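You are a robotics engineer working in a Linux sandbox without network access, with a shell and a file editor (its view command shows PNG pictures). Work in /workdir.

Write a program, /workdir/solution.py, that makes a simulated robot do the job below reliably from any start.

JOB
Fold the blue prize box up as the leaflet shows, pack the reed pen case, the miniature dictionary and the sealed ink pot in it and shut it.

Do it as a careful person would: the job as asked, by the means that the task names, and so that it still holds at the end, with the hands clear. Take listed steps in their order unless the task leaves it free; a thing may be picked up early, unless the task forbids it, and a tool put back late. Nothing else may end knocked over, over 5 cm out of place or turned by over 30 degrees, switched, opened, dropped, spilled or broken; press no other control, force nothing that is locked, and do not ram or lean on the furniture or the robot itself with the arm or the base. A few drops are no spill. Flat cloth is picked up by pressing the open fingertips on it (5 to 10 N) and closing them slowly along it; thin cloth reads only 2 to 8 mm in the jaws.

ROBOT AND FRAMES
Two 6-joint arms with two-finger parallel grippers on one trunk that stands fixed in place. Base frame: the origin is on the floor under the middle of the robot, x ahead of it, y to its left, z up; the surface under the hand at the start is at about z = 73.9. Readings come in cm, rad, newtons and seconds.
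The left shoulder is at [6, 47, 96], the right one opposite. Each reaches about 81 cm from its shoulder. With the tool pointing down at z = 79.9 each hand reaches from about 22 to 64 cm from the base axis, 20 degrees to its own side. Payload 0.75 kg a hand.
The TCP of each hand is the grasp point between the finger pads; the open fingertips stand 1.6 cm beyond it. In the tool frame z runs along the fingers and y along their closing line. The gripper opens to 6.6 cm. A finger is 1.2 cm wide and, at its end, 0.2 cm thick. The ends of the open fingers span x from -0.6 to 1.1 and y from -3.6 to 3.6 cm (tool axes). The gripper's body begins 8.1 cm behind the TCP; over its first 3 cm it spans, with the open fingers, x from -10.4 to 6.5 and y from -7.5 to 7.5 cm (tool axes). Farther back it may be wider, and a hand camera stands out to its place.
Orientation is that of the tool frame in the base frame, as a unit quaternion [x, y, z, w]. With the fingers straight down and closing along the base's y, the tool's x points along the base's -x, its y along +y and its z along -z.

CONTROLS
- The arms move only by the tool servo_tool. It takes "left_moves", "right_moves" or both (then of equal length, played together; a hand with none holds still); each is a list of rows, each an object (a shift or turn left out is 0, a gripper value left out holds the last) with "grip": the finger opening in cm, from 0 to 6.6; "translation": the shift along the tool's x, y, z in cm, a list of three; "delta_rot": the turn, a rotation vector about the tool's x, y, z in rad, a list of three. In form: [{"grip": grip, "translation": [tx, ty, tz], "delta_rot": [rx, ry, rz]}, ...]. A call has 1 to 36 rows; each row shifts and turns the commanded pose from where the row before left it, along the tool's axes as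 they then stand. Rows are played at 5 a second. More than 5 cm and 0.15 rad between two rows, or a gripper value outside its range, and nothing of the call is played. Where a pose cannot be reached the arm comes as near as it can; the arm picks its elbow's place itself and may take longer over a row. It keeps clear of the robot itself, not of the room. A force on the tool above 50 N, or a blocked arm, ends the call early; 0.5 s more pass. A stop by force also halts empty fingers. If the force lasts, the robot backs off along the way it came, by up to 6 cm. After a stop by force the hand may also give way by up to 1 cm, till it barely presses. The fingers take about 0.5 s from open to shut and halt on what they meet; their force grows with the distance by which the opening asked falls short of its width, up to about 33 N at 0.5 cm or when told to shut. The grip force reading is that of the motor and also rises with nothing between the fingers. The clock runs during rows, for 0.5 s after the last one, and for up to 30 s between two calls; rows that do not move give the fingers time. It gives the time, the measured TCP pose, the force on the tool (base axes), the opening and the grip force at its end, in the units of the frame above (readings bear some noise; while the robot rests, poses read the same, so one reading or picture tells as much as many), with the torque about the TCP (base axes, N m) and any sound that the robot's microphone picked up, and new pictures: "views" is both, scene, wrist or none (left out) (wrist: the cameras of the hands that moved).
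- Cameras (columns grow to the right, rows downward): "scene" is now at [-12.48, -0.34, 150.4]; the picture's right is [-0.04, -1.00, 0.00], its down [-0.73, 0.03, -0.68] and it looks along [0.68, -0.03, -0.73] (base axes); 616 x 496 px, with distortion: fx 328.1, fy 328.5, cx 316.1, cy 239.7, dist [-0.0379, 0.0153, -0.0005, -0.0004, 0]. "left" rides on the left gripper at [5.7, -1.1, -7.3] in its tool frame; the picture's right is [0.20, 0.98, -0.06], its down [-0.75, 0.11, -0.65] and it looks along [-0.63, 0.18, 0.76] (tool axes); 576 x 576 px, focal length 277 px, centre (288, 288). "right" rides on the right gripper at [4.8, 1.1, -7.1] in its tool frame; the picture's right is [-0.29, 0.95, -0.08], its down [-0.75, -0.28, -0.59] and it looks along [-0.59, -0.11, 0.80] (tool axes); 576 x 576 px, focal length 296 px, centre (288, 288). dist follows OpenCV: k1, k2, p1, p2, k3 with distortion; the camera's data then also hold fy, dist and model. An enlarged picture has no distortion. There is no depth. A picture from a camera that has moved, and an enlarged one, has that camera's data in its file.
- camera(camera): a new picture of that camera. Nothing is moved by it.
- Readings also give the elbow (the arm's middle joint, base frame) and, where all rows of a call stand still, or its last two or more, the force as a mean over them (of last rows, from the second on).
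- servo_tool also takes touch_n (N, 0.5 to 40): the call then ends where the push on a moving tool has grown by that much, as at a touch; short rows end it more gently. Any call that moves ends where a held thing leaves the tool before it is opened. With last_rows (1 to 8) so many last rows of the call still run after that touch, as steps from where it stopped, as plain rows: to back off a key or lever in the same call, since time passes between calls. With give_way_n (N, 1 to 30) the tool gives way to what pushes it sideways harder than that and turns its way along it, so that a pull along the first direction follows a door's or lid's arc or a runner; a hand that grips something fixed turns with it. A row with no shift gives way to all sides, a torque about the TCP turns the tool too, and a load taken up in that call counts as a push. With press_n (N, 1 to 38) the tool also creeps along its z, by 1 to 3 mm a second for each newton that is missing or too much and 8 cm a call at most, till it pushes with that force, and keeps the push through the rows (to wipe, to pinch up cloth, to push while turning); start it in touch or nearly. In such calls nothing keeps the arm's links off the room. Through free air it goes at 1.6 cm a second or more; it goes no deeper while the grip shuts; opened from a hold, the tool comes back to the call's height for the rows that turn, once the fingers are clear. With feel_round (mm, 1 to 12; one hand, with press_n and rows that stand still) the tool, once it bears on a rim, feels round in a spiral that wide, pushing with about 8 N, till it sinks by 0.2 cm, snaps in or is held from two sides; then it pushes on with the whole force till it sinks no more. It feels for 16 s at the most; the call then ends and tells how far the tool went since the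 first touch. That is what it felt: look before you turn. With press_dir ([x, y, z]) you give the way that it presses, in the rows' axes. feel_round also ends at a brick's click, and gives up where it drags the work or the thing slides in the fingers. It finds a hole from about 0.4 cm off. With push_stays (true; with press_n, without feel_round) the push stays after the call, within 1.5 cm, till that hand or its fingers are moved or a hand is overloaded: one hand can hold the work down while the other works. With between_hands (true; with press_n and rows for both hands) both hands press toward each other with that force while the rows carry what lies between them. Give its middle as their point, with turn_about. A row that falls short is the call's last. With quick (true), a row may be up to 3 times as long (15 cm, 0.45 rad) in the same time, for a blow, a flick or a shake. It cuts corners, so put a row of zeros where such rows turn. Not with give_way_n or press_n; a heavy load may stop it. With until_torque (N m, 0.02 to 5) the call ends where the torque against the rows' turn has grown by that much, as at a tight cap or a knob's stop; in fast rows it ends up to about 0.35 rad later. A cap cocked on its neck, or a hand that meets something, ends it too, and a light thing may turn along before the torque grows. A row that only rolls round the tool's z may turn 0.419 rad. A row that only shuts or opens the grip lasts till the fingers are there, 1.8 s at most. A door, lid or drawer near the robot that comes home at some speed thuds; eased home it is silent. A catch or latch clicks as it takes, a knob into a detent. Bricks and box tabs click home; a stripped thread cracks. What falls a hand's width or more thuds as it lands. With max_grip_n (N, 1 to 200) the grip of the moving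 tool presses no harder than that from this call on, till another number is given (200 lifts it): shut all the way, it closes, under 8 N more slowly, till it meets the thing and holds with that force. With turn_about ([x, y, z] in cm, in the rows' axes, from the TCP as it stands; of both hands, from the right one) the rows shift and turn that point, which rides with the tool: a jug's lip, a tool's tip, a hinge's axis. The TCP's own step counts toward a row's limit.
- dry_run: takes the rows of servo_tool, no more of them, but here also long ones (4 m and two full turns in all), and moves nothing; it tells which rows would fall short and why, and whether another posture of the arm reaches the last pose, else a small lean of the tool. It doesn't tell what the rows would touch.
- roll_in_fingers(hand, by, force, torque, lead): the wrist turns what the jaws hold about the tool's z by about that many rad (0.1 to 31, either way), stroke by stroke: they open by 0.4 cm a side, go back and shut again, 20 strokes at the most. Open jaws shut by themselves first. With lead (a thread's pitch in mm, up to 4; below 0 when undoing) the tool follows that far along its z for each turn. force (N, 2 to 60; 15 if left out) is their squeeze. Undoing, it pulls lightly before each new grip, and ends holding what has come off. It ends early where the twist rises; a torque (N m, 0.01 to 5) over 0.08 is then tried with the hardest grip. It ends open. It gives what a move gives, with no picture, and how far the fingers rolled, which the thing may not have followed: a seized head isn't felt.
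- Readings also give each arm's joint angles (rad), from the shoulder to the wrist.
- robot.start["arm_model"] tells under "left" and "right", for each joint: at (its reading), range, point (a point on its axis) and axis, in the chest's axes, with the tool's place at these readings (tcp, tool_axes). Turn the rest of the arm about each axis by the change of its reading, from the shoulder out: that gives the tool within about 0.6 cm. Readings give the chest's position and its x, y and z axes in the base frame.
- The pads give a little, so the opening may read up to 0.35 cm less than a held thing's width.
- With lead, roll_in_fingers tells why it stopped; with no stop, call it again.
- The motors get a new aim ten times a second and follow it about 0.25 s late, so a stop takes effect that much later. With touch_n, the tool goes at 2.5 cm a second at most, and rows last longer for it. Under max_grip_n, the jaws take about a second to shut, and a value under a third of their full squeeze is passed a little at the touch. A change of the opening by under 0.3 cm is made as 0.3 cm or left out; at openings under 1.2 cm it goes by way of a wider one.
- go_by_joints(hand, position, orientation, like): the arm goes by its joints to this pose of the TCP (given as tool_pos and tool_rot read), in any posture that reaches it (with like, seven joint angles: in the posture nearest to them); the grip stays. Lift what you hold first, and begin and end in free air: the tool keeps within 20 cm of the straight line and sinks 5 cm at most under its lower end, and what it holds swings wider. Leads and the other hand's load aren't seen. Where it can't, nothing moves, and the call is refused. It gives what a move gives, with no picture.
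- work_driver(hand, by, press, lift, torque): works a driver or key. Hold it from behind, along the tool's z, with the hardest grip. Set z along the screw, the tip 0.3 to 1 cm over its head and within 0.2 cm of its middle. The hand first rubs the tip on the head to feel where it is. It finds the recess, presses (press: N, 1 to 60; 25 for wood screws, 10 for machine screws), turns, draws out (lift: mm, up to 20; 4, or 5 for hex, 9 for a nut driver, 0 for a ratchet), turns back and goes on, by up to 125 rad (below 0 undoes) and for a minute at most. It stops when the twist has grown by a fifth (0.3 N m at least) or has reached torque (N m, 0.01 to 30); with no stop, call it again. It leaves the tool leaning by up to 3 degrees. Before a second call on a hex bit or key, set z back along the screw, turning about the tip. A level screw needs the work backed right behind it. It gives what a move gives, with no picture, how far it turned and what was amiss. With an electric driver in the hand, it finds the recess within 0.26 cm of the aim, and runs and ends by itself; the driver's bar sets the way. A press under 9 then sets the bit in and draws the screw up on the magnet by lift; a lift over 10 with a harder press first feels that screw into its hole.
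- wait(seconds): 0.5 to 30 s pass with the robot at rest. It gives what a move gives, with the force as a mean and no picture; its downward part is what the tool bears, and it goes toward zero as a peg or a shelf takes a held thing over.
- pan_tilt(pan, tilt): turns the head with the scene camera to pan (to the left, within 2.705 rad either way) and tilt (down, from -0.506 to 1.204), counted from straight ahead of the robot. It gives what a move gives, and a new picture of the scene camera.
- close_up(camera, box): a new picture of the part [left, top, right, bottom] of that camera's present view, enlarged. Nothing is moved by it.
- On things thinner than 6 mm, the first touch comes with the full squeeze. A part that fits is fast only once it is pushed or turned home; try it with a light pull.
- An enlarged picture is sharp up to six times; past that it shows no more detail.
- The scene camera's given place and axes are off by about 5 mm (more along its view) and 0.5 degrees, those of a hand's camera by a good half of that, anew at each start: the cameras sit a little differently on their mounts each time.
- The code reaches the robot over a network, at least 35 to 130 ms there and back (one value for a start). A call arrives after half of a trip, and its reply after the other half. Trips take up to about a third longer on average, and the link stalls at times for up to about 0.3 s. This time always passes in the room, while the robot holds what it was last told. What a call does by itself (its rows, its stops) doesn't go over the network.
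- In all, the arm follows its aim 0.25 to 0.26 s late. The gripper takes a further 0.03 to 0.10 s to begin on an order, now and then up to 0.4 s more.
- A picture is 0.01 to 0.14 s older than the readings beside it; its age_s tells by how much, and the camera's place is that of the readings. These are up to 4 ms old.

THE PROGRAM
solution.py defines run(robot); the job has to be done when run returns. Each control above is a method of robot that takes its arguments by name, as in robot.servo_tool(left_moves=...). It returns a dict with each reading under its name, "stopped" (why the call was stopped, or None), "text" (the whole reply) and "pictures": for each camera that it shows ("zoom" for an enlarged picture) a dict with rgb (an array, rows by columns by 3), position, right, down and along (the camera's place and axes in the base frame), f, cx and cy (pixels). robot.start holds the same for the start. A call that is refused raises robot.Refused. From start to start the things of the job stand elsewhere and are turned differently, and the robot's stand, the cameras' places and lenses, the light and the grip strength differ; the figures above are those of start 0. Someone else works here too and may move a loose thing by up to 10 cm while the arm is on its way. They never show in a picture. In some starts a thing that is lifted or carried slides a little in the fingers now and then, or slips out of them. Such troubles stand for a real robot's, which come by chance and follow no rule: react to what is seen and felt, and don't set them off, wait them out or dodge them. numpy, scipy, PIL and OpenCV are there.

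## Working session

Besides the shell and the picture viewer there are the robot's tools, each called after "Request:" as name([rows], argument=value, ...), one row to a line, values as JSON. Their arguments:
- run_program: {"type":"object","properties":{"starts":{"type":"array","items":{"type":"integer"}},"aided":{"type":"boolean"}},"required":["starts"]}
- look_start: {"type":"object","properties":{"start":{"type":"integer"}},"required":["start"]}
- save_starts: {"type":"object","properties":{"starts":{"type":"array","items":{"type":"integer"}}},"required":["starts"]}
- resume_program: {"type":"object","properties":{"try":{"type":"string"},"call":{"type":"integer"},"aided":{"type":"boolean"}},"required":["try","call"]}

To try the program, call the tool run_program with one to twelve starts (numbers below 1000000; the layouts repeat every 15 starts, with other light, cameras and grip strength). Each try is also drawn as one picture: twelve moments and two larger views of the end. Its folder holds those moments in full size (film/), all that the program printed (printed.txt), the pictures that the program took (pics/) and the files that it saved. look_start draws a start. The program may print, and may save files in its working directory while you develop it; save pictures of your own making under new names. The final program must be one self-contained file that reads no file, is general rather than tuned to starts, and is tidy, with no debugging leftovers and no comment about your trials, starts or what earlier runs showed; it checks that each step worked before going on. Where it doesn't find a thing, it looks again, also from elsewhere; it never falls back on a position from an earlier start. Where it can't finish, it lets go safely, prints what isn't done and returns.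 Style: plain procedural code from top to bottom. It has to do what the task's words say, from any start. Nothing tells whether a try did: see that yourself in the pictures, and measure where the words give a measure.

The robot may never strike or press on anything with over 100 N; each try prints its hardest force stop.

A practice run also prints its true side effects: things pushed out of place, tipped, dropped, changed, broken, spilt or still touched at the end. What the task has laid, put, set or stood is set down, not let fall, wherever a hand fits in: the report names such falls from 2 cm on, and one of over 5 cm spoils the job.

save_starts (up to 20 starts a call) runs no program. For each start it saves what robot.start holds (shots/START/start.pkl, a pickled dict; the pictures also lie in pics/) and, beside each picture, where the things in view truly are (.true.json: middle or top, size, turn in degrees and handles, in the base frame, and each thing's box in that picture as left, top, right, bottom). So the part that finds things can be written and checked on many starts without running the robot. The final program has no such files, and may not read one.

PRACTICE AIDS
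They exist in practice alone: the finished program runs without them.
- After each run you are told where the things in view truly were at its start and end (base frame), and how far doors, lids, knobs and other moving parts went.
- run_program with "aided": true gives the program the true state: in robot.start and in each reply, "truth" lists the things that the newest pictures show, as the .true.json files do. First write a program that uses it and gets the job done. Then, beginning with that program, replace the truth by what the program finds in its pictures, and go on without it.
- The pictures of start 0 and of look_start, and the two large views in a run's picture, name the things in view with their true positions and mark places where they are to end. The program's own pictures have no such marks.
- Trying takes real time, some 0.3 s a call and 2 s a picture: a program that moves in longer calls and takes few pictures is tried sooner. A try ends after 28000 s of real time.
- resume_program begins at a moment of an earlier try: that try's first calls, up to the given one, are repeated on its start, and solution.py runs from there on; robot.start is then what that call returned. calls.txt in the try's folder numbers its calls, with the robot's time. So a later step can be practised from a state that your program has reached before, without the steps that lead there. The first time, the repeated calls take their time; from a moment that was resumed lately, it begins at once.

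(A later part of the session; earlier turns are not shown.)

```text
truly, at the start (base frame, cm): blue prize box middle [43.8, -19.6, 74.0], turned -2.0 degrees; reed pen case middle [56.4, 27.9, 74.9], turned -46.0 degrees; blue prize box inside top [43.8, -19.4, 74.1], turned -2.0 degrees; miniature dictionary middle [46.7, -39.7, 75.0], turned -80.0 degrees; sealed ink pot middle [36.0, -38.6, 75.4], turned -124.0 degrees; blue prize box left front ear middle [32.6, -28.2, 74.0], turned to -0.0 degrees (shut 90.0, open 0.0); blue prize box wall top middle [43.3, -30.9, 74.0], turned to -0.0 degrees (shut 90.0, open 0.0); blue prize box front wall middle [43.4, -28.4, 74.0], turned to -0.0 degrees (shut 90.0, open 0.0); blue prize box inner wall middle [43.2, -33.4, 74.0], turned to 0.0 degrees (shut 90.0, open 0.0); blue prize box left side middle [33.0, -19.2, 74.0], turned to 0.0 degrees (shut 90.0, open 0.0); blue prize box left lid wing middle [34.7, -1.8, 74.0], turned to 0.0 degrees (shut 90.0, open 0.0); blue prize box lid middle [44.5, -2.5, 74.0], turned to -0.0 degrees (shut 90.0, open 0.0); blue prize box lid flap middle [44.8, 5.3, 74.0], turned to 0.0 degrees (shut 90.0, open 0.0); blue prize box left back ear middle [33.4, -10.4, 74.0], turned to 0.0 degrees (shut 90.0, open 0.0); blue prize box back wall middle [44.2, -10.8, 74.0], turned to -0.0 degrees (shut 90.0, open 0.0); blue prize box right front ear middle [54.2, -29.1, 74.0], turned to -0.0 degrees (shut 90.0, open 0.0)
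truly, at the end (base frame, cm): blue prize box middle [39.7, -7.5, 74.0], turned -2.0 degrees; reed pen case middle [56.4, 27.9, 74.9], turned -46.0 degrees; blue prize box inside top [39.7, -7.3, 74.1], turned -2.0 degrees; miniature dictionary middle [47.5, -41.1, 75.0], turned -89.0 degrees; sealed ink pot middle [41.7, -49.5, 75.4], turned -179.0 degrees; blue prize box lid flap middle [40.7, 17.5, 74.0], turned to 0.3 degrees (shut 90.0, open 0.0); blue prize box wall top middle [39.3, -16.8, 77.7], turned to 21.9 degrees (shut 90.0, open 0.0); blue prize box inner wall middle [39.3, -15.1, 79.2], turned to 72.8 degrees (shut 90.0, open 0.0); blue prize box lid middle [40.4, 9.6, 74.0], turned to 0.0 degrees (shut 90.0, open 0.0); blue prize box front wall middle [39.3, -15.4, 75.7], turned to 52.8 degrees (shut 90.0, open 0.0); blue prize box left front ear middle [33.3, -13.7, 76.3], turned to 87.2 degrees (shut 90.0, open 0.0); blue prize box left lid wing middle [30.6, 10.3, 74.0], turned to 0.1 degrees (shut 90.0, open 0.0); blue prize box right front ear middle [45.5, -14.2, 76.3], turned to 87.5 degrees (shut 90.0, open 0.0); blue prize box right lid wing middle [50.2, 9.5, 74.0], turned to 0.4 degrees (shut 90.0, open 0.0); blue prize box back wall middle [40.0, 1.3, 74.0], turned to -0.0 degrees (shut 90.0, open 0.0); blue prize box left side middle [30.8, -7.1, 76.1], turned to 85.0 degrees (shut 90.0, open 0.0)
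truly, parts that move: blue prize box left front ear turns from 90 (shut) to 0 (open) degrees: -0 at the start, -21.2 to 147.5 on the way, 87.2 at the end; blue prize box wall top turns from 90 (shut) to 0 (open) degrees: -0 at the start, -0 to 61.3 on the way, 21.9 at the end; blue prize box front wall turns from 90 (shut) to 0 (open) degrees: -0 at the start, -0.1 to 92 on the way, 52.8 at the end; blue prize box inner wall turns from 90 (shut) to 0 (open) degrees: 0 at the start, -0.1 to 124 on the way, 72.8 at the end; blue prize box left side turns from 90 (shut) to 0 (open) degrees: 0 at the start, 0 to 143.4 on the way, 85 at the end; blue prize box left lid wing turns from 90 (shut) to 0 (open) degrees: 0 at the start, 0 to 0.1 on the way, 0.1 at the end; blue prize box lid turns from 90 (shut) to 0 (open) degrees: -0 at the start, -0.1 to 0.2 on the way, 0 at the end; blue prize box lid flap turns from 90 (shut) to 0 (open) degrees: 0 at the start, 0 to 0.3 on the way, 0.3 at the end
failed slide_box  80
start fold near: stopped in row 4 (right hand): the force on the tool passed its limit at 50 N (the readings are from after the stop); the commanded pose is now the measured one
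failed start_fold far 152
start fold top: stopped in row 4 (right hand): the force on the tool passed its limit at 50 N (the readings are from after the stop); the commanded pose is now the measured one
start fold top: stopped in row 3 (right hand): the force on the tool passed its limit at 50 N (the readings are from after the stop); the commanded pose is now the measured one
start fold top: stopped in row 6 (right hand): the force on the tool passed its limit at 50 N (the readings are from after the stop); the commanded pose is now the measured one
failed roll_front  352
failed roll_front  378

start 59: the program ran to its end; ended at 1085 s after 574 calls; force stops 0; side effects: none; picture: runs/068_start59/film.png
truly, at the start (base frame, cm): blue prize box middle [45.2, 6.4, 73.2], turned 16.0 degrees; reed pen case middle [38.4, 48.3, 74.2], turned -32.0 degrees; blue prize box inside top [45.2, 6.5, 73.4], turned 16.0 degrees; miniature dictionary middle [61.3, -4.9, 74.4], turned -68.0 degrees; sealed ink pot middle [40.0, -21.0, 74.9], turned -70.0 degrees; blue prize box lid middle [40.5, 22.8, 73.2], turned to -0.0 degrees (shut 90.0, open 0.0); blue prize box left lid wing middle [31.0, 20.4, 73.2], turned to 0.0 degrees (shut 90.0, open 0.0); blue prize box back wall middle [42.8, 14.9, 73.2], turned to -0.0 degrees (shut 90.0, open 0.0); blue prize box left back ear middle [32.4, 11.8, 73.2], turned to 0.0 degrees (shut 90.0, open 0.0); blue prize box lid flap middle [38.4, 30.4, 73.2], turned to 0.0 degrees (shut 90.0, open 0.0); blue prize box right lid wing middle [49.9, 25.8, 73.2], turned to 0.0 degrees (shut 90.0, open 0.0); blue prize box left front ear middle [37.3, -5.3, 73.2], turned to -0.0 degrees (shut 90.0, open 0.0);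 blue prize box right back ear middle [53.2, 17.7, 73.2], turned to 0.0 degrees (shut 90.0, open 0.0); blue prize box left side middle [34.8, 3.4, 73.2], turned to 0.0 degrees (shut 90.0, open 0.0); blue prize box front wall middle [47.6, -2.1, 73.2], turned to -0.0 degrees (shut 90.0, open 0.0); blue prize box wall top middle [48.3, -4.5, 73.2], turned to -0.0 degrees (shut 90.0, open 0.0)
truly, at the end (base frame, cm): blue prize box middle [39.1, -5.6, 73.2], turned -1.0 degrees; reed pen case middle [39.1, -0.9, 74.5], turned -1.0 degrees; blue prize box inside top [39.1, -5.5, 73.4], turned -1.0 degrees; wooden spindle middle [41.7, -60.8, 81.9], turned -71.0 degrees; wooden spindle middle [43.2, -64.9, 81.9], turned -71.0 degrees; wooden spindle middle [44.6, -69.1, 81.9], turned -71.0 degrees; drilled block middle [43.9, -67.0, 75.2], turned -71.0 degrees; blue prize box wall top middle [39.0, -12.0, 77.6], turned to 88.4 degrees (shut 90.0, open 0.0); wooden spindle middle [46.1, -73.3, 81.9], turned -71.0 degrees; blue prize box front wall middle [39.0, -12.3, 75.4], turned to 89.3 degrees (shut 90.0, open 0.0); blue prize box inner wall middle [39.0, -11.6, 75.5], turned to 90.6 degrees (shut 90.0, open 0.0); blue prize box lid flap middle [39.0, -11.2, 75.3], turned to 84.2 degrees (shut 90.0, open 0.0); leaflet middle [66.0, 35.8, 86.4], turned -85.0 degrees; blue prize box left side middle [30.4, -5.6, 75.4], turned to 89.7 degrees (shut 90.0, open 0.0)
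truly, parts that move: blue prize box lid turns from 90 (shut) to 0 (open) degrees: -0 at the start, -0.3 to 95.5 on the way, 95.4 at the end; blue prize box left lid wing turns from 90 (shut) to 0 (open) degrees: 0 at the start, 0 to 172 on the way, 102.3 at the end; blue prize box back wall turns from 90 (shut) to 0 (open) degrees: -0 at the start, -0.5 to 90.6 on the way, 87.6 at the end; blue prize box left back ear turns from 90 (shut) to 0 (open) degrees: 0 at the start, -4.3 to 145.9 on the way, 89.6 at the end; blue prize box lid flap turns from 90 (shut) to 0 (open) degrees: 0 at the start, 0 to 115.7 on the way, 84.2 at the end; blue prize box right lid wing turns from 90 (shut) to 0 (open) degrees: 0 at the start, 0 to 168.1 on the way, 96.4 at the end; blue prize box left front ear turns from 90 (shut) to 0 (open) degrees: -0 at the start, -4.4 to 147 on the way, 89.5 at the end; blue prize box right back ear turns from 90 (shut) to 0 (open) degrees: 0 at the start, -12.3 to 145.2 on the way, 89.7 at the end
failed fold_wall near_wing 399
The box is folded, packed and shut.
```

```bash
cd /workdir && wc -l dev/*.py && cat dev/ctl.py dev/hands.py
```

```text
    42 dev/base0.py
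    27 dev/cal1.py
    20 dev/cal2.py
   183 dev/calib.py
   200 dev/ctl.py
   162 dev/dbg.py
     1 dev/e0.py
     1 dev/e1.py
    25 dev/e2.py
    25 dev/e3.py
     6 dev/ed.py
    43 dev/fake.py
    42 dev/fing.py
   335 dev/fold.py
    31 dev/geo1.py
    17 dev/geo2.py
    97 dev/hands.py
    84 dev/kin.py
     9 dev/mk.py
   163 dev/model.py
    93 dev/model_old.py
   133 dev/pack.py
   261 dev/see.py
    12 dev/sheet.py
    23 dev/sm.py
    58 dev/steps.py
    18 dev/t.py
   142 dev/things.py
    23 dev/ti.py
    19 dev/tl.py
    20 dev/ts.py
    16 dev/tt.py
    16 dev/tv.py
    10 dev/v.py
  2357 total
from see import *
# ---------------------------------------------------------------- moving

S = {}
ARM = {}
RESTS = ((29, 42, 100, 0), (38, 36, 108, -20), (26, 24, 104, -40))


def begin(robot):
    S.update(robot=robot, reply=robot.start, scene=np.eye(4), card={}, angles=dict.fromkeys(HINGES, 0), things={}, moved={}, extra={},
             locked={}, clicks=0, squeezes=[10.5, 12.5, 8.5])
    S['box'] = pose(None, 74 * Z)
    for h in SIDE:
        T = read_tool(robot.start, h)
        ARM[h] = dict(errors=np.zeros(10), command=T, goal=T @ TIP, q=joints(robot.start, h), way=np.zeros(6, int),
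                      trim=np.zeros(6), grip=robot.start[h + '_width'], views=[], run=np.zeros(6), push=np.zeros(3), load=None, post=None,
                      lag=np.radians([[0] * 6, [0.17, 0.5, 0.6, 0.17, 0.1, 0.2], [-0.17, -1.3, -0.2, -0.17, -0.3, -0.2]]),
                      mount=inv(T) @ cam_pose(robot.start['pictures'][h]))


def tip_of(h):
    return true_tool(S['reply'], h, ARM[h]['errors']) @ TIP


def width_of(h):
    return S['reply'][h + '_width']


def lag_scale(h, q):
    return np.array([1, np.clip(chain(h, q)[3][1] / 6.5, 0.3, 1.4), 1, 1, 1, 1])


def reachable(h, tip, margin=0.):
    """The same pose, drawn toward the shoulder as far as the arm needs."""
    inward = unit((shoulder(h) - apply(tip, [-0.3, 0, -21.75])) * [1, 1, 0])
    return pose(None, inward * max(0, margin - spare(h, tip))) @ tip


def key(tip, grip=None, push=(0, 0, 0)):
    """A waypoint: the fingertips' pose, the opening, and the force they are to exert there."""
    return tip, grip, np.array(push, float)


def as_key(point):
    return point if isinstance(point, tuple) else key(point)


def command_for(h, goal, grip, push):
    """The command for a true pose of the fingertips; it leads each joint by what its friction holds back."""
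    arm = ARM[h]
    q = ik(h, reachable(h, goal) @ inv(TIP), arm['q'] + arm['errors'][:6])
    _, axes, points, _ = chain(h, q)
    q += np.cross(axes, goal[:3, 3] - points) @ push / 100 / STIFFNESS - joint_errors(h, q, arm['errors'])
    way = np.where(abs(q - arm['q']) > 3e-4, np.sign(q - arm['q']), arm['way']).astype(int)
    arm['trim'] *= (way == arm['way']) * np.exp(-abs(q - arm['q']) / 0.1)
    arm['run'] = np.where(way == arm['way'], arm['run'], 0) + abs(q - arm['q'])
    arm.update(q=q, way=way, goal=goal, grip=grip, push=push, post=None)
    lead = arm['lag'][way, range(6)] * lag_scale(h, q) + arm['trim']
    return fk(h, np.clip(q + lead, LOW + 0.005, HIGH - 0.005)), grip


def between(A, B, t):
    return pose(A[:3, :3] @ rotm(t * rotv(A[:3, :3].T @ B[:3, :3])), A[:3, 3] + t * (B[:3, 3] - A[:3, 3]))


def shares(spans, step, turn):
    count = max(max(1, np.ceil(np.linalg.norm(d[:3]) / step), np.ceil(np.linalg.norm(d[3:]) / turn)) for d in spans)
    return np.arange(1, count + 1) / count


def row_to(h, T, grip):
    step = inv(ARM[h]['command']) @ T
    ARM[h]['command'] = T
    return {'translation': step[:3, 3].tolist(), 'delta_rot': rotv(step[:3, :3]).tolist(), 'grip': float(np.clip(grip, 0, 6.6))}


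def send(commands, **options):
    """Plays commands; card that gives way between the jaws reads as a lost hold, which is no reason to stop."""
    moments = list(zip(*commands.values()))
    while moments:
        rows, played = {h: [] for h in commands}, []
        for i, moment in enumerate(moments):
            parts = shares([gap(T, ARM[h]['command']) for h, (T, _) in zip(rows, moment)], 4.9, 0.147)
            if len(played) + len(parts) > 36:
                break
            played += [i + (t == 1) for t in parts]
            for h, (T, grip) in zip(rows, moment):
                start = ARM[h]['command']
                rows[h] += [row_to(h, between(start, T, t), grip) for t in parts]
        S['reply'] = reply = S['robot'].servo_tool(**{h + '_moves': r for h, r in rows.items()}, **options)
        S['clicks'] += reply['text'].count('click')
        done = played[-1]
        if reply['stopped'] or 'out of reach' in reply['text']:
            lost = 'held thing' in reply['text']
            harmless = lost and all(ARM[h]['load'] is None for h in rows)
            for h in SIDE:
                ARM[h].update(command=read_tool(reply, h), load=None if lost else ARM[h]['load'])
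                if h not in rows or not harmless:
                    ARM[h].update(goal=tip_of(h), q=joints(reply, h), way=np.zeros(6, int), trim=np.zeros(6), push=np.zeros(3), post=None)
            if not harmless:
                raise RuntimeError(reply['stopped'] or 'a pose is out of reach')
            row = re.search(r'row (\d+)', reply['text'])
            done = max(1, played[min(int(row[1]), len(played)) - 1] - 1) if row else done
        moments = moments[done:]


def move(paths, step=2.5, turn=0.11, within=None, **options):
    """Moves fingertips through poses or waypoints, both hands in time with each other."""
    rows = {h: [] for h in paths}
    for i in range(max(map(len, paths.values()))):
        legs = {h: as_key(path[min(i, len(path) - 1)]) for h, path in paths.items()}
        parts = shares([gap(leg[0], ARM[h]['goal']) for h, leg in legs.items()], step, turn)
        for h, (goal, grip, push) in legs.items():
            start, before, grip = ARM[h]['goal'], ARM[h]['push'], ARM[h]['grip'] if grip is None else grip
            rows[h] += [command_for(h, between(start, goal, t), grip, before + t * (push - before)) for t in parts]
    send(rows, **options)
    if within:
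        settle(list(paths), within)


def settle(hands, within):
    """In free air: learns the joints' lag and works the rest of the error off."""
    for attempt in range(4):
        rows = {}
        for h in hands:
            arm = ARM[h]
            error = arm['q'] - joints(S['reply'], h)
            if attempt == 0:
                learn = 0.35 * np.clip(error, -0.01, 0.01) * (arm['run'] > 0.03)
                arm['lag'][arm['way'], range(6)] += learn / lag_scale(h, arm['q'])
                arm['trim'] -= learn
            if np.linalg.norm(gap(arm['goal'], tip_of(h))[:3]) > within:
                off = abs(error) * [50, 50, 35, 15, 20, 4] > 0.4 * within
                way = np.where(off, np.sign(error), arm['way']).astype(int)
                arm['trim'] = np.clip(np.where(way == arm['way'], arm['trim'] + 0.9 * error * off, 0), -0.015, 0.015)
                arm['way'] = way
                rows[h] = [command_for(h, arm['goal'], arm['grip'], arm['push'])]
        if not rows:
            break
        send(rows)


def insist(h, limit, within=0.15):
    """Against a load: pushes harder, up to a limit, till the fingertips are where they should be."""
    arm = ARM[h]
    for _ in range(3):
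        error = gap(arm['goal'], tip_of(h))[:3]
        if np.linalg.norm(error) < within or np.linalg.norm(arm['push']) > limit - 0.1:
            break
        _, axes, points, _ = chain(h, arm['q'])
        J = np.cross(axes, arm['goal'][:3, 3] - points)
        push = arm['push'] + np.linalg.solve(J.T / STIFFNESS @ J / 100, error)
        move({h: [key(arm['goal'], push=push * min(1, limit / np.linalg.norm(push)))]})


def wait(seconds):
    S['reply'] = S['robot'].wait(seconds=seconds)
    S['clicks'] += S['reply']['text'].count('click')


def raised(tip, height):
    return pose(tip[:3, :3], [*tip[:2, 3], max(tip[2, 3], S['box'][2, 3] + height)])


def leaned(h, tip, axis=None, margin=1.8):
    """The pose turned about the fingertips, as little as brings the wrist within easy reach."""
    inward = np.cross(Z, unit((shoulder(h) - tip[:3, 3]) * [1, 1, 0]))
    axis = inward if axis is None else axis * (axis @ inward)
    for a in np.radians(np.arange(0, 32, 0.5)):
        turned = pose(rotm(a * axis) @ tip[:3, :3], tip[:3, 3])
        if spare(h, turned) >= margin:
            break
    return turned


def clear_height():
    return max(8, corners(np.eye(4), S['angles'])[:, 2].max() + 3)


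def travel(goals, height=None, within=0.25):
    """Takes any push off, then goes up, across and down to waypoints."""
    paths, height = {}, height or clear_height()
    for h, (goal, grip, _) in goals.items():
        here, push = ARM[h]['goal'], ARM[h]['push']
        ease = [key(here, push=k * push) for k in (0.6, 0.3, 0, 0)] + [pose(None, Z) @ here] if push.any() else []
        a, b = (ik(h, reachable(h, raised(tip, height)) @ inv(TIP)) for tip in (here, goal))
        way = [raised(fk(h, a + t * (b - a)) @ TIP, height) for t in np.linspace(0, 1, 5)]
        paths[h] = ease + way[:1] + [key(tip, grip) for tip in way[1:] + [goal]]
    move(paths, step=3, turn=0.14, within=within)


def rest(hands=SIDE, place=RESTS[0]):
    x, y, z, heading = place
    goals = {h: key(pose(aim(heading * SIDE[h], 0), [x, y * SIDE[h], z]), 6.6) for h in hands if ARM[h]['post'] != place}
    if goals:
        travel(goals, within=9)
    for h in hands:
        ARM[h]['post'] = place


from things import *
# ---------------------------------------------------------------- working at the box

OTHER = {'left': 'right', 'right': 'left'}


class GiveUp(Exception):
    pass


def persist(step, *args):
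    """Repeats a step till it tells that it has worked."""
    what = ' '.join([step.__name__, *(a for a in args if isinstance(a, str))]).replace('_', ' ')
    troubled = False
    for _ in range(6):
        try:
            if troubled:
                let_go()
                S['moved'] = {**{name: (max(a - 16, min(a, 0)), a + 16) for name, a in S['angles'].items() if name not in S['locked']}, **S['moved']}
                inspect()
            troubled = False
            if step(*args):
                return
        except (RuntimeError, S['robot'].Refused) as trouble:
            print(f'{what}: {trouble}')
            troubled = True
    raise GiveUp(what)


def let_go():
    """Takes all force off, puts back what a hand still carries, and draws the hands away."""
    for h, arm in ARM.items():
        origin, arm['load'] = arm['load'], None
        if origin is not None and width_of(h) > 1.5:
            travel({h: key(origin)}, within=9)
        if arm['post'] not in ('aside', *RESTS):
            here, width = tip_of(h), width_of(h) + 1.5
            move({h: [here] + [key(here, width)] * 3 + [here @ pose(None, -5 * Z)]}, step=1, max_grip_n=200)
    rest()


def boxed(point):
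    """A waypoint of the box's frame in the base frame."""
    tip, grip, push = as_key(point)
    return key(S['box'] @ tip, grip, S['box'][:3, :3] @ push)


def work(paths, step=2.5, **options):
    move({h: [boxed(point) for point in path] for h, path in paths.items()}, step, **options)


def reach(points, height=None, within=0.25):
    """Takes hands to waypoints at the box; unless the other hand holds it, sees that it is still there."""
    height = height or clear_height()
    if any(ARM[h]['push'].any() for h in SIDE if h not in points):
        return travel({h: boxed(point) for h, point in points.items()}, height, within)
    travel({h: key(raised(boxed(point)[0], height), point[1]) for h, point in points.items()}, height, 9)
    if look() < 3:
        work({h: [point] for h, point in points.items()}, within=within)
        if look() < 0.5:
            return
    raise RuntimeError('the box has moved')


def aside(*hands):
    goals = {h: boxed(pose(aim(-90 * SIDE[h], 15, 180), (-3, 4 + 24 * SIDE[h], 11))) for h in hands
             if ARM[h]['post'] not in ('aside', RESTS[0])}
    if goals:
        travel(goals, within=9)
    for h in goals:
        ARM[h]['post'] = 'aside'


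def expect(**creases):
    """Notes the creases about to move, with the least, the likely and the largest angle that each may then have."""
    S['angles'].update({name: likely for name, (_, likely, _) in creases.items()})
    S['moved'] = {name: (low, high) for name, (low, _, high) in creases.items()}


def inspect(*hands):
    """Takes these hands out of the view and measures the creases that have moved."""
    aside(*hands)
    look(**S['moved'])
    S['moved'] = {}
    return S['angles']


def hold(h, v, R, force=22, z=0):
    """Pins the card down with the closed fingertips."""
    if ARM[h]['post'] != v:
        inspect(OTHER[h])
        reach({h: key(pose(R, (0, v, z + 1.5)), 0)}, within=0.15 if z else 0.4)
        work({h: [pose(R, (0, v, z + 0.6)), *(key(pose(R, (0, v, z + 0.35)), push=-k * force * Z) for k in (0.4, 0.8, 1))]}, 0.3)
        look()
        ARM[h]['post'] = v
```

```bash
cd /workdir && sed -n 1,260p dev/fold.py
```

```text
from pack import *
# ---------------------------------------------------------------- folding

UPRIGHT = aim(0, 0, 0)
STARTS = {  # hand, place of the box, from crease to edge, place along the crease, the hand's heading, span, press, roll
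    'near': ('right', WORK, 4.32, -4.8, 90, 5.6, 28, 32),
    'far': ('right', WORK, 4.32, -4.8, 90, 5.6, 32, 32),
    'top': ('right', WORK, 4.79, 0, 0, 6.2, 28, 42),
    'near_wing': ('left', (42, -7), 3.5, 19.5, -90, 5.6, 28, 28),
    'far_wing': ('left', PACK, 3.5, 19.5, -90, 5.6, 32, 28),
    'flap': ('left', PACK, 3.5, 0, 0, 5.6, 26, 28)}
SIDE_WALL = dict(hand='right', length=4.32, place=WORK, hold=(4.8, aim(-80, 28, 180)),
                 push=(-3.2, aim(90, 18, 180), 16), bend=145, want=84, least=78)
WING = dict(hand='left', length=3.5, place=PACK, hold=(12, aim(90, 29, 90), 28),
            push=(19.5, aim(-90, 18, 180), 12), bend=157, want=91, least=84)
WALLS = dict(near=SIDE_WALL, far=SIDE_WALL, near_wing=WING, far_wing=WING,
             flap=dict(WING, hold=(14, aim(90, 32, 90), 26), push=(0, aim(-90, 15, -90), 12), bend=99, want=59, least=48))


def on_table(place):
    return pose(None, (*place, S['box'][2, 3]))


def slide_blank(target):
    """Slides the blank under two fingertips."""
    def tips(B, z, force=0):
        return {h: key(inv(S['box']) @ leaned(h, B @ pose(aim(-90 * s, 18, -90 * s), (0, 8 + 9.5 * s, z))), 0, -force * Z)
                for h, s in SIDE.items()}

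    reach(tips(S['box'], 1.5), within=0.4)
    B = S['box']
    keys = [tips(B, 0.6), tips(B, 0.25, 9)] + [tips(between(B, target, t), 0.25, 9) for t in np.linspace(0.2, 1, 5)]
    work({h: [k[h] for k in keys] for h in SIDE}, 0.6)
    move({h: [key(pose(None, gap(arm['goal'], tip_of(h))[:3] * [1, 1, 0]) @ arm['goal'], push=arm['push'])] for h, arm in ARM.items()}, 0.3)
    work({h: [tips(target, 0.35)[h], tips(target, 2)[h]] for h in SIDE}, 0.6)
    S['box'] = target


def wall_grip(grip, B=np.eye(4), force=0, z=2.8):
    return key(B @ pose(UPRIGHT, (0, -6.32, z)), grip, -force * Z)


def take_box_to(target):
    """Grips the front wall and slides the box by it."""
    reach({'right': wall_grip(3.5)})
    work({'right': [wall_grip(0.5)] * 5 + [wall_grip(0.5, inv(S['box']) @ target)] * 2}, 0.8, turn=0.04, max_grip_n=20)
    S['box'] = target


def let_wall_go():
    work({'right': [wall_grip(0.5)] * 3 + [wall_grip(3.5)] * 3 + [wall_grip(3.5, z=7)]}, max_grip_n=200)


def slide_box(place, within=2.5):
    """Brings the box to where the arms reach the next piece of work well."""
    if apart(S['box'], on_table(place)) > within:
        if S['locked']:
            take_box_to(on_table(place))
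            let_wall_go()
        else:
            slide_blank(on_table(place))
        inspect(*SIDE)
    return apart(S['box'], on_table(place)) <= within


def crease_frame(name, along=0):
    """On a flat crease: x toward the panel's free edge, z up."""
    _, point, axis, _ = PANELS[name]
    axis = np.array([*axis, 0.])
    return pose(np.stack([np.cross(Z, axis), -axis, Z], 1), np.array([*point, 0.]) + along * abs(axis))


def pad(C, R, x, z, width):
    """The pose that has the tip of the outer finger's pad at x, z of a crease's frame; with the width negative, the inner's."""
    return pose(R, apply(C, [x, 0, z]) - np.sign(R[:, 1] @ C[:3, 0]) * R[:, 1] * width / 2)


def tilted(C, tilt, R=UPRIGHT):
    return rotm(np.radians(tilt) * C[:3, 1]) @ R


def outer_spot(name, v, **angles):
    """Where a spot on a panel's outer face goes, as x, z in the frame of the front or back crease."""
    p = apply(frames(angles)[name], [0, v, -HALF])
    return np.array([p[1] * np.sign(v) - 6.65, p[2]])


def start_fold(name):
    """One fingertip presses on the card behind the crease, the other squeezes the edge, and the hand rolls."""
    if S['angles'][name] > 9:
        return True
    h, place, length, along, heading, span, press, roll = STARTS[name]
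    C = crease_frame(name, along)

    def at(tilt, z, grip, force, out=0):
        return key(pad(C, tilted(C, tilt, aim(heading, 0)), length - span - 0.1 + out, z, 0.2 - span), grip, -force * Z)

    persist(slide_box, place, 1.7 if along else 3)
    aside(OTHER[h])
    reach({h: at(6, 1.5, 6.6, 0, 0.5 * span - 2.6)}, within=0.15)
    expect(**{name: (0, 19, 38)})
    landing = [at(6, z, 6.6, force, 0.5 * span - 2.6) for z, force in ((0.85, 0), (0.5, 2))]
    work({h: landing + [at(6, 0.45, span, force) for force in (2, 2, 2, 10, 20, press)]}, 0.3)
    for tilt in range(5, -2, -1):
        work({h: [at(tilt, max(0.1 * tilt - 0.15, HALF), span, press)]})
        inner_tip_bears = (S['box'] @ C)[:3, 1] @ S['reply'][h + '_ft_torque'] > 0.1
        if inner_tip_bears and tilt < 5:
            break
    squeeze = S['squeezes'][0]
    work({h: [at(tilt, HALF, 3, press)] * 2}, max_grip_n=squeeze)
    for last, limit in ((-4, 13), (-13, 12), (-22, 9), (-roll, 6)):
        work({h: [at(a, 0.2, 3, press) for a in range(last, tilt, 3)][::-1]}, max_grip_n=min(squeeze, limit))
        tilt = last
        if width_of(h) < span - 1.2:
            break
    move({h: [key(tip_of(h), 3, -press * k * Z) for k in (0.7, 0.4)] + [key(tip_of(h), width_of(h) + 0.4)] * 2})
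    move({h: [raised(tip_of(h), 4)]}, 0.7, max_grip_n=200)
    if inspect(h)[name] <= 9:
        S['squeezes'] = S['squeezes'][1:] + [squeeze]
    return S['angles'][name] > 9


def fold_wall(name):
    """One finger scoops the lifted edge up and bends it well past its angle, since the card springs back."""
    persist(start_fold, name)
    wall = WALLS[name]
    h, length, (along, upright, force) = wall['hand'], wall['length'], wall['push']
    persist(slide_box, wall['place'], 3.5)
    hold(OTHER[h], *wall['hold'])
    C = crease_frame(name, along)
    R, low, way = tilted(C, 5, upright), np.clip(length * sin(S['angles'][name]) - 0.6, 0.1, 0.4), []
    for a in np.linspace(S['angles'][name], wall['bend'] + S['extra'].get(name, 0), 18):
        x, z = (length * cos(a), length * sin(a) - 1.3) if a < 90 else ((length - 1.3) * cos(a), (length - 1.3) * sin(a))
        way.append(pad(C, R, x + HALF * sin(a) - 0.2 * max(cos(a), 0), max(z - HALF * cos(a), low), 6.6))
    reach({h: key(pad(C, R, length + 0.7, low, 6.6), 6.6)})
    expect(**{name: (0, wall['want'], 110)}, **{ear: (-40, -12, 4) for ear in HINGES if PANELS[ear][0] == name})
    work({h: way}, 0.6, max_grip_n=200)
    insist(h, force)
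    wait(7)
    work({h: way[:6:-2]})
    angle = inspect(h)[name]
    if angle > wall['want'] - 25:
        S['extra'][name] = min(S['extra'].get(name, 0) + (wall['want'] - angle) / 0.8, 18)
    return angle > wall['least']


def fold_ear(name):
    """Breaks the crease by the ear's low corner, then pinches the ear toward the side, which the other finger backs."""
    wall, h = PANELS[name][0], 'right' if name.endswith('fe') else 'left'
    side, end = (1 if wall == 'far' else -1), SIDE[h]

    def at(u, v, z, width, force=0):
        return key(pose(aim(-90 * end, 25 + 7 * end, 180), (side * (u - width / 2), end * (6.33 + v), z)), width, -end * force * Y)

    persist(slide_box, WORK, 3.5)
    hold(OTHER[h], *(SIDE_WALL['hold'] if h == 'right' else (-10, aim(80, 18, 180))))
    look(**{wall: (66, 100), name: (-40, 110)})
    first, outside_ear = S['angles'][name], np.clip(abs(corners(np.eye(4), S['angles'], [name])[:, 0]).max() + 1, 11.2, 13.4)
    reach({h: at(outside_ear, 4, 1, outside_ear - 6.8) if first < 45 else at(10, 5, 1.5, 4.3)})
    expect(**{name: (-40, 86, 120), wall: (66, S['angles'][wall], 100)})
    if first < 45:
        work({h: [at(8.9 - 3.8 * sin(a), 4 * cos(a) + 0.5 * sin(a), 1.1, 3.8, 3 * max(sin(a), 0)) for a in np.linspace(min(first, 0), 110, 12)]}, 0.7)
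        work({h: [at(5.3, 3, 1.4, 4.3), at(6.5, 5, 1.5, 4.3), at(10, 5, 1.5, 4.3)]}, 1.2)
    way = [at(10, 2.6, 1.5, 4.3), at(10, 0, 1.8, 5, 3)]
    for a in np.linspace(100, 140, 9):
        outer = np.interp(a, [100, 130], [9.9, 9.05])
        way.append(at(outer, 3.6 * cos(a), 0.015 * a + 0.4, outer - 8.65 + 3.6 * sin(a), 4))
    work({h: way}, 0.5)
    wait(7)
    work({h: way[::-1]}, 0.8)
    return inspect(h)[name] > 70


def raise_front():
    """Scoops the front wall up by its inner half and holds it upright."""
    persist(start_fold, 'top')
    hold('left', 2.2, aim(-90, 40, -90))
    C = crease_frame('front')
    R = tilted(C, 45)
    way = [pad(C, R, 8.3, 0.65, 6.6)]
    for a in np.linspace(2, 92, 16):
        width, spot = np.interp(a, [30, 80], [6.6, 3]), outer_spot('inner', -14.64, front=a, top=20 + 0.25 * a, inner=3 + 0.1 * a)
        way.append(key(pad(C, R, *spot, width), width, 3 * C[:3, :3] @ [-sin(1.5 * a), 0, cos(1.5 * a)]))
    reach({'right': key(pad(C, R, 10, 0.7, 6.6), 6.6)}, within=0.15)
    expect(front=(0, 52, 80), top=(0, 27, 60), inner=(2, 4, 6))
    work({'right': way}, 0.6)
    wait(7)
    work({'right': way[:6:-2]})
    return inspect('right')['front'] > 38


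def roll_front():
    """Rolls the inner wall over the ears, pinches the double wall and rocks it till the tabs click into the floor."""
    hold('left', 2.2, aim(-90, 40, -90))
    C, (front, top, inner) = crease_frame('front'), (S['angles'][name] for name in ('front', 'top', 'inner'))
    first = min(front + top + inner, 170)
    slopes = [first - 27, *(first + (190 - first) * np.array([0, 0.37, 0.77, 1])), 238, 270]
    tables = [front - 14, front, 70, 83, 86, 88, 90], [top - 6, *(top + (42 - top) * np.array([0, 0.31, 0.72, 1])), 54, 70]

    def at(slope):
        front, top = (np.interp(slope, slopes, table) for table in tables)
        x, z = outer_spot('inner', -14.74, front=front, top=top, inner=slope - front - top)
        x += np.interp(slope, [170, 230], [0.3, 0])
        tilt, width = (np.degrees(np.arctan2(z - 1.5, 0.2 - x)), np.hypot(z - 1.5, 0.2 - x)) if slope > 190 else (40, 4.6)
        push = np.interp(slope, [87, 190], [0, 4]) * C[:3, :3] @ [-0.5 * max(sin(slope), 0), 0, cos(min(slope, 180))]
        return key(pad(C, tilted(C, tilt), x, z, -width), width, push)

    def pinch(tilt, grip):
        return key(pose(tilted(C, tilt), (0, -6.33, z)), grip, -4 * Z)

    reach({'right': at(slopes[0])})
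    expect(front=(30, 90, 94), top=(10, 36, 40), inner=(20, 72, 76))
    work({'right': [at(a) for a in np.linspace(slopes[0], 180, 13)[1:]]}, 0.6)
    work({'right': [at(a) for a in range(185, 256, 5)]}, 0.3, max_grip_n=20)
    z = tip_of('right')[2, 3] - S['box'][2, 3]
    work({'right': [pinch(6, 0)] * 5}, max_grip_n=200)
    aside('left')
    rock, clicks = [pinch(a, 0) for a in range(5, -10, -1)], S['clicks']
    work({'right': rock})
    for _ in range(6):
        work({'right': [pinch(-9, 1.4)] * 3 + [pinch(6, 1.4)] * 2 + [pinch(6, 0)] * 4 + rock})
        if S['clicks'] > clicks:
            break
    work({'right': [pinch(0, 6.6)] * 4})
    if inspect('right')['front'] < 80:
        return False
    tray = dict.fromkeys(('front', 'top', 'inner', 'far', 'near', 'far_fe', 'near_fe'), 90)
    S['angles'].update(tray)
    hold('right', -6.1, aim(90, 0, 180), 28, 4.32)
    wait(7)
    inspect('right')
    S['locked'] = tray if S['clicks'] else {}
    return bool(S['locked'])


def raise_back():
    """Tips the box by its front wall, so that a finger gets under the lid, and holds the back wall upright."""
    inspect(*SIDE)
    take_box_to(on_table(PACK))
    edge = pose(None, (0, -6.8, -HALF))
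    work({'right': [wall_grip(0.5, edge @ pose(rotm(0.16 * X)) @ inv(edge))]}, 0.8, turn=0.03)
    C = crease_frame('back')
    R = tilted(C, 45)
    travel({'left': boxed(key(pad(C, R, 21, 4, 6.6), 6.6))}, 11)
    expect(back=(0, 46, 80), lid=(0, 0, 40))
    work({'left': [pad(C, R, 18, 1, 6.6), pad(C, R, 14.6, 0.9, 6.6)]}, 0.8)
    work({'right': [wall_grip(0.5, force=5)]}, turn=0.03)
    way = [pad(C, R, *outer_spot('lid', 20.95, back=a, lid=4 + 0.1 * a), 6.6) for a in np.linspace(8, 90, 14)]
    work({'left': way}, 1)
    wait(7)
    work({'left': way[:4:-1]})
    let_wall_go()
    work({'left': [way[5] @ pose(None, -7 * Z)]})
    return inspect(*SIDE)['back'] > 30


def on_back(back, lid, push=(0, 0, 0)):
    """The left hand with one fingertip on the lid; as that comes down, the other gets behind the back wall."""
    C, width, tilt = crease_frame('back'), np.interp(back + lid, [60, 118], [2, 6.3]), np.interp(back + lid, [66, 116], [58, 40])
    return key(pad(C, tilted(C, tilt), *outer_spot('lid', 16.45, back=back, lid=lid), -width - 0.3), width, push)
```

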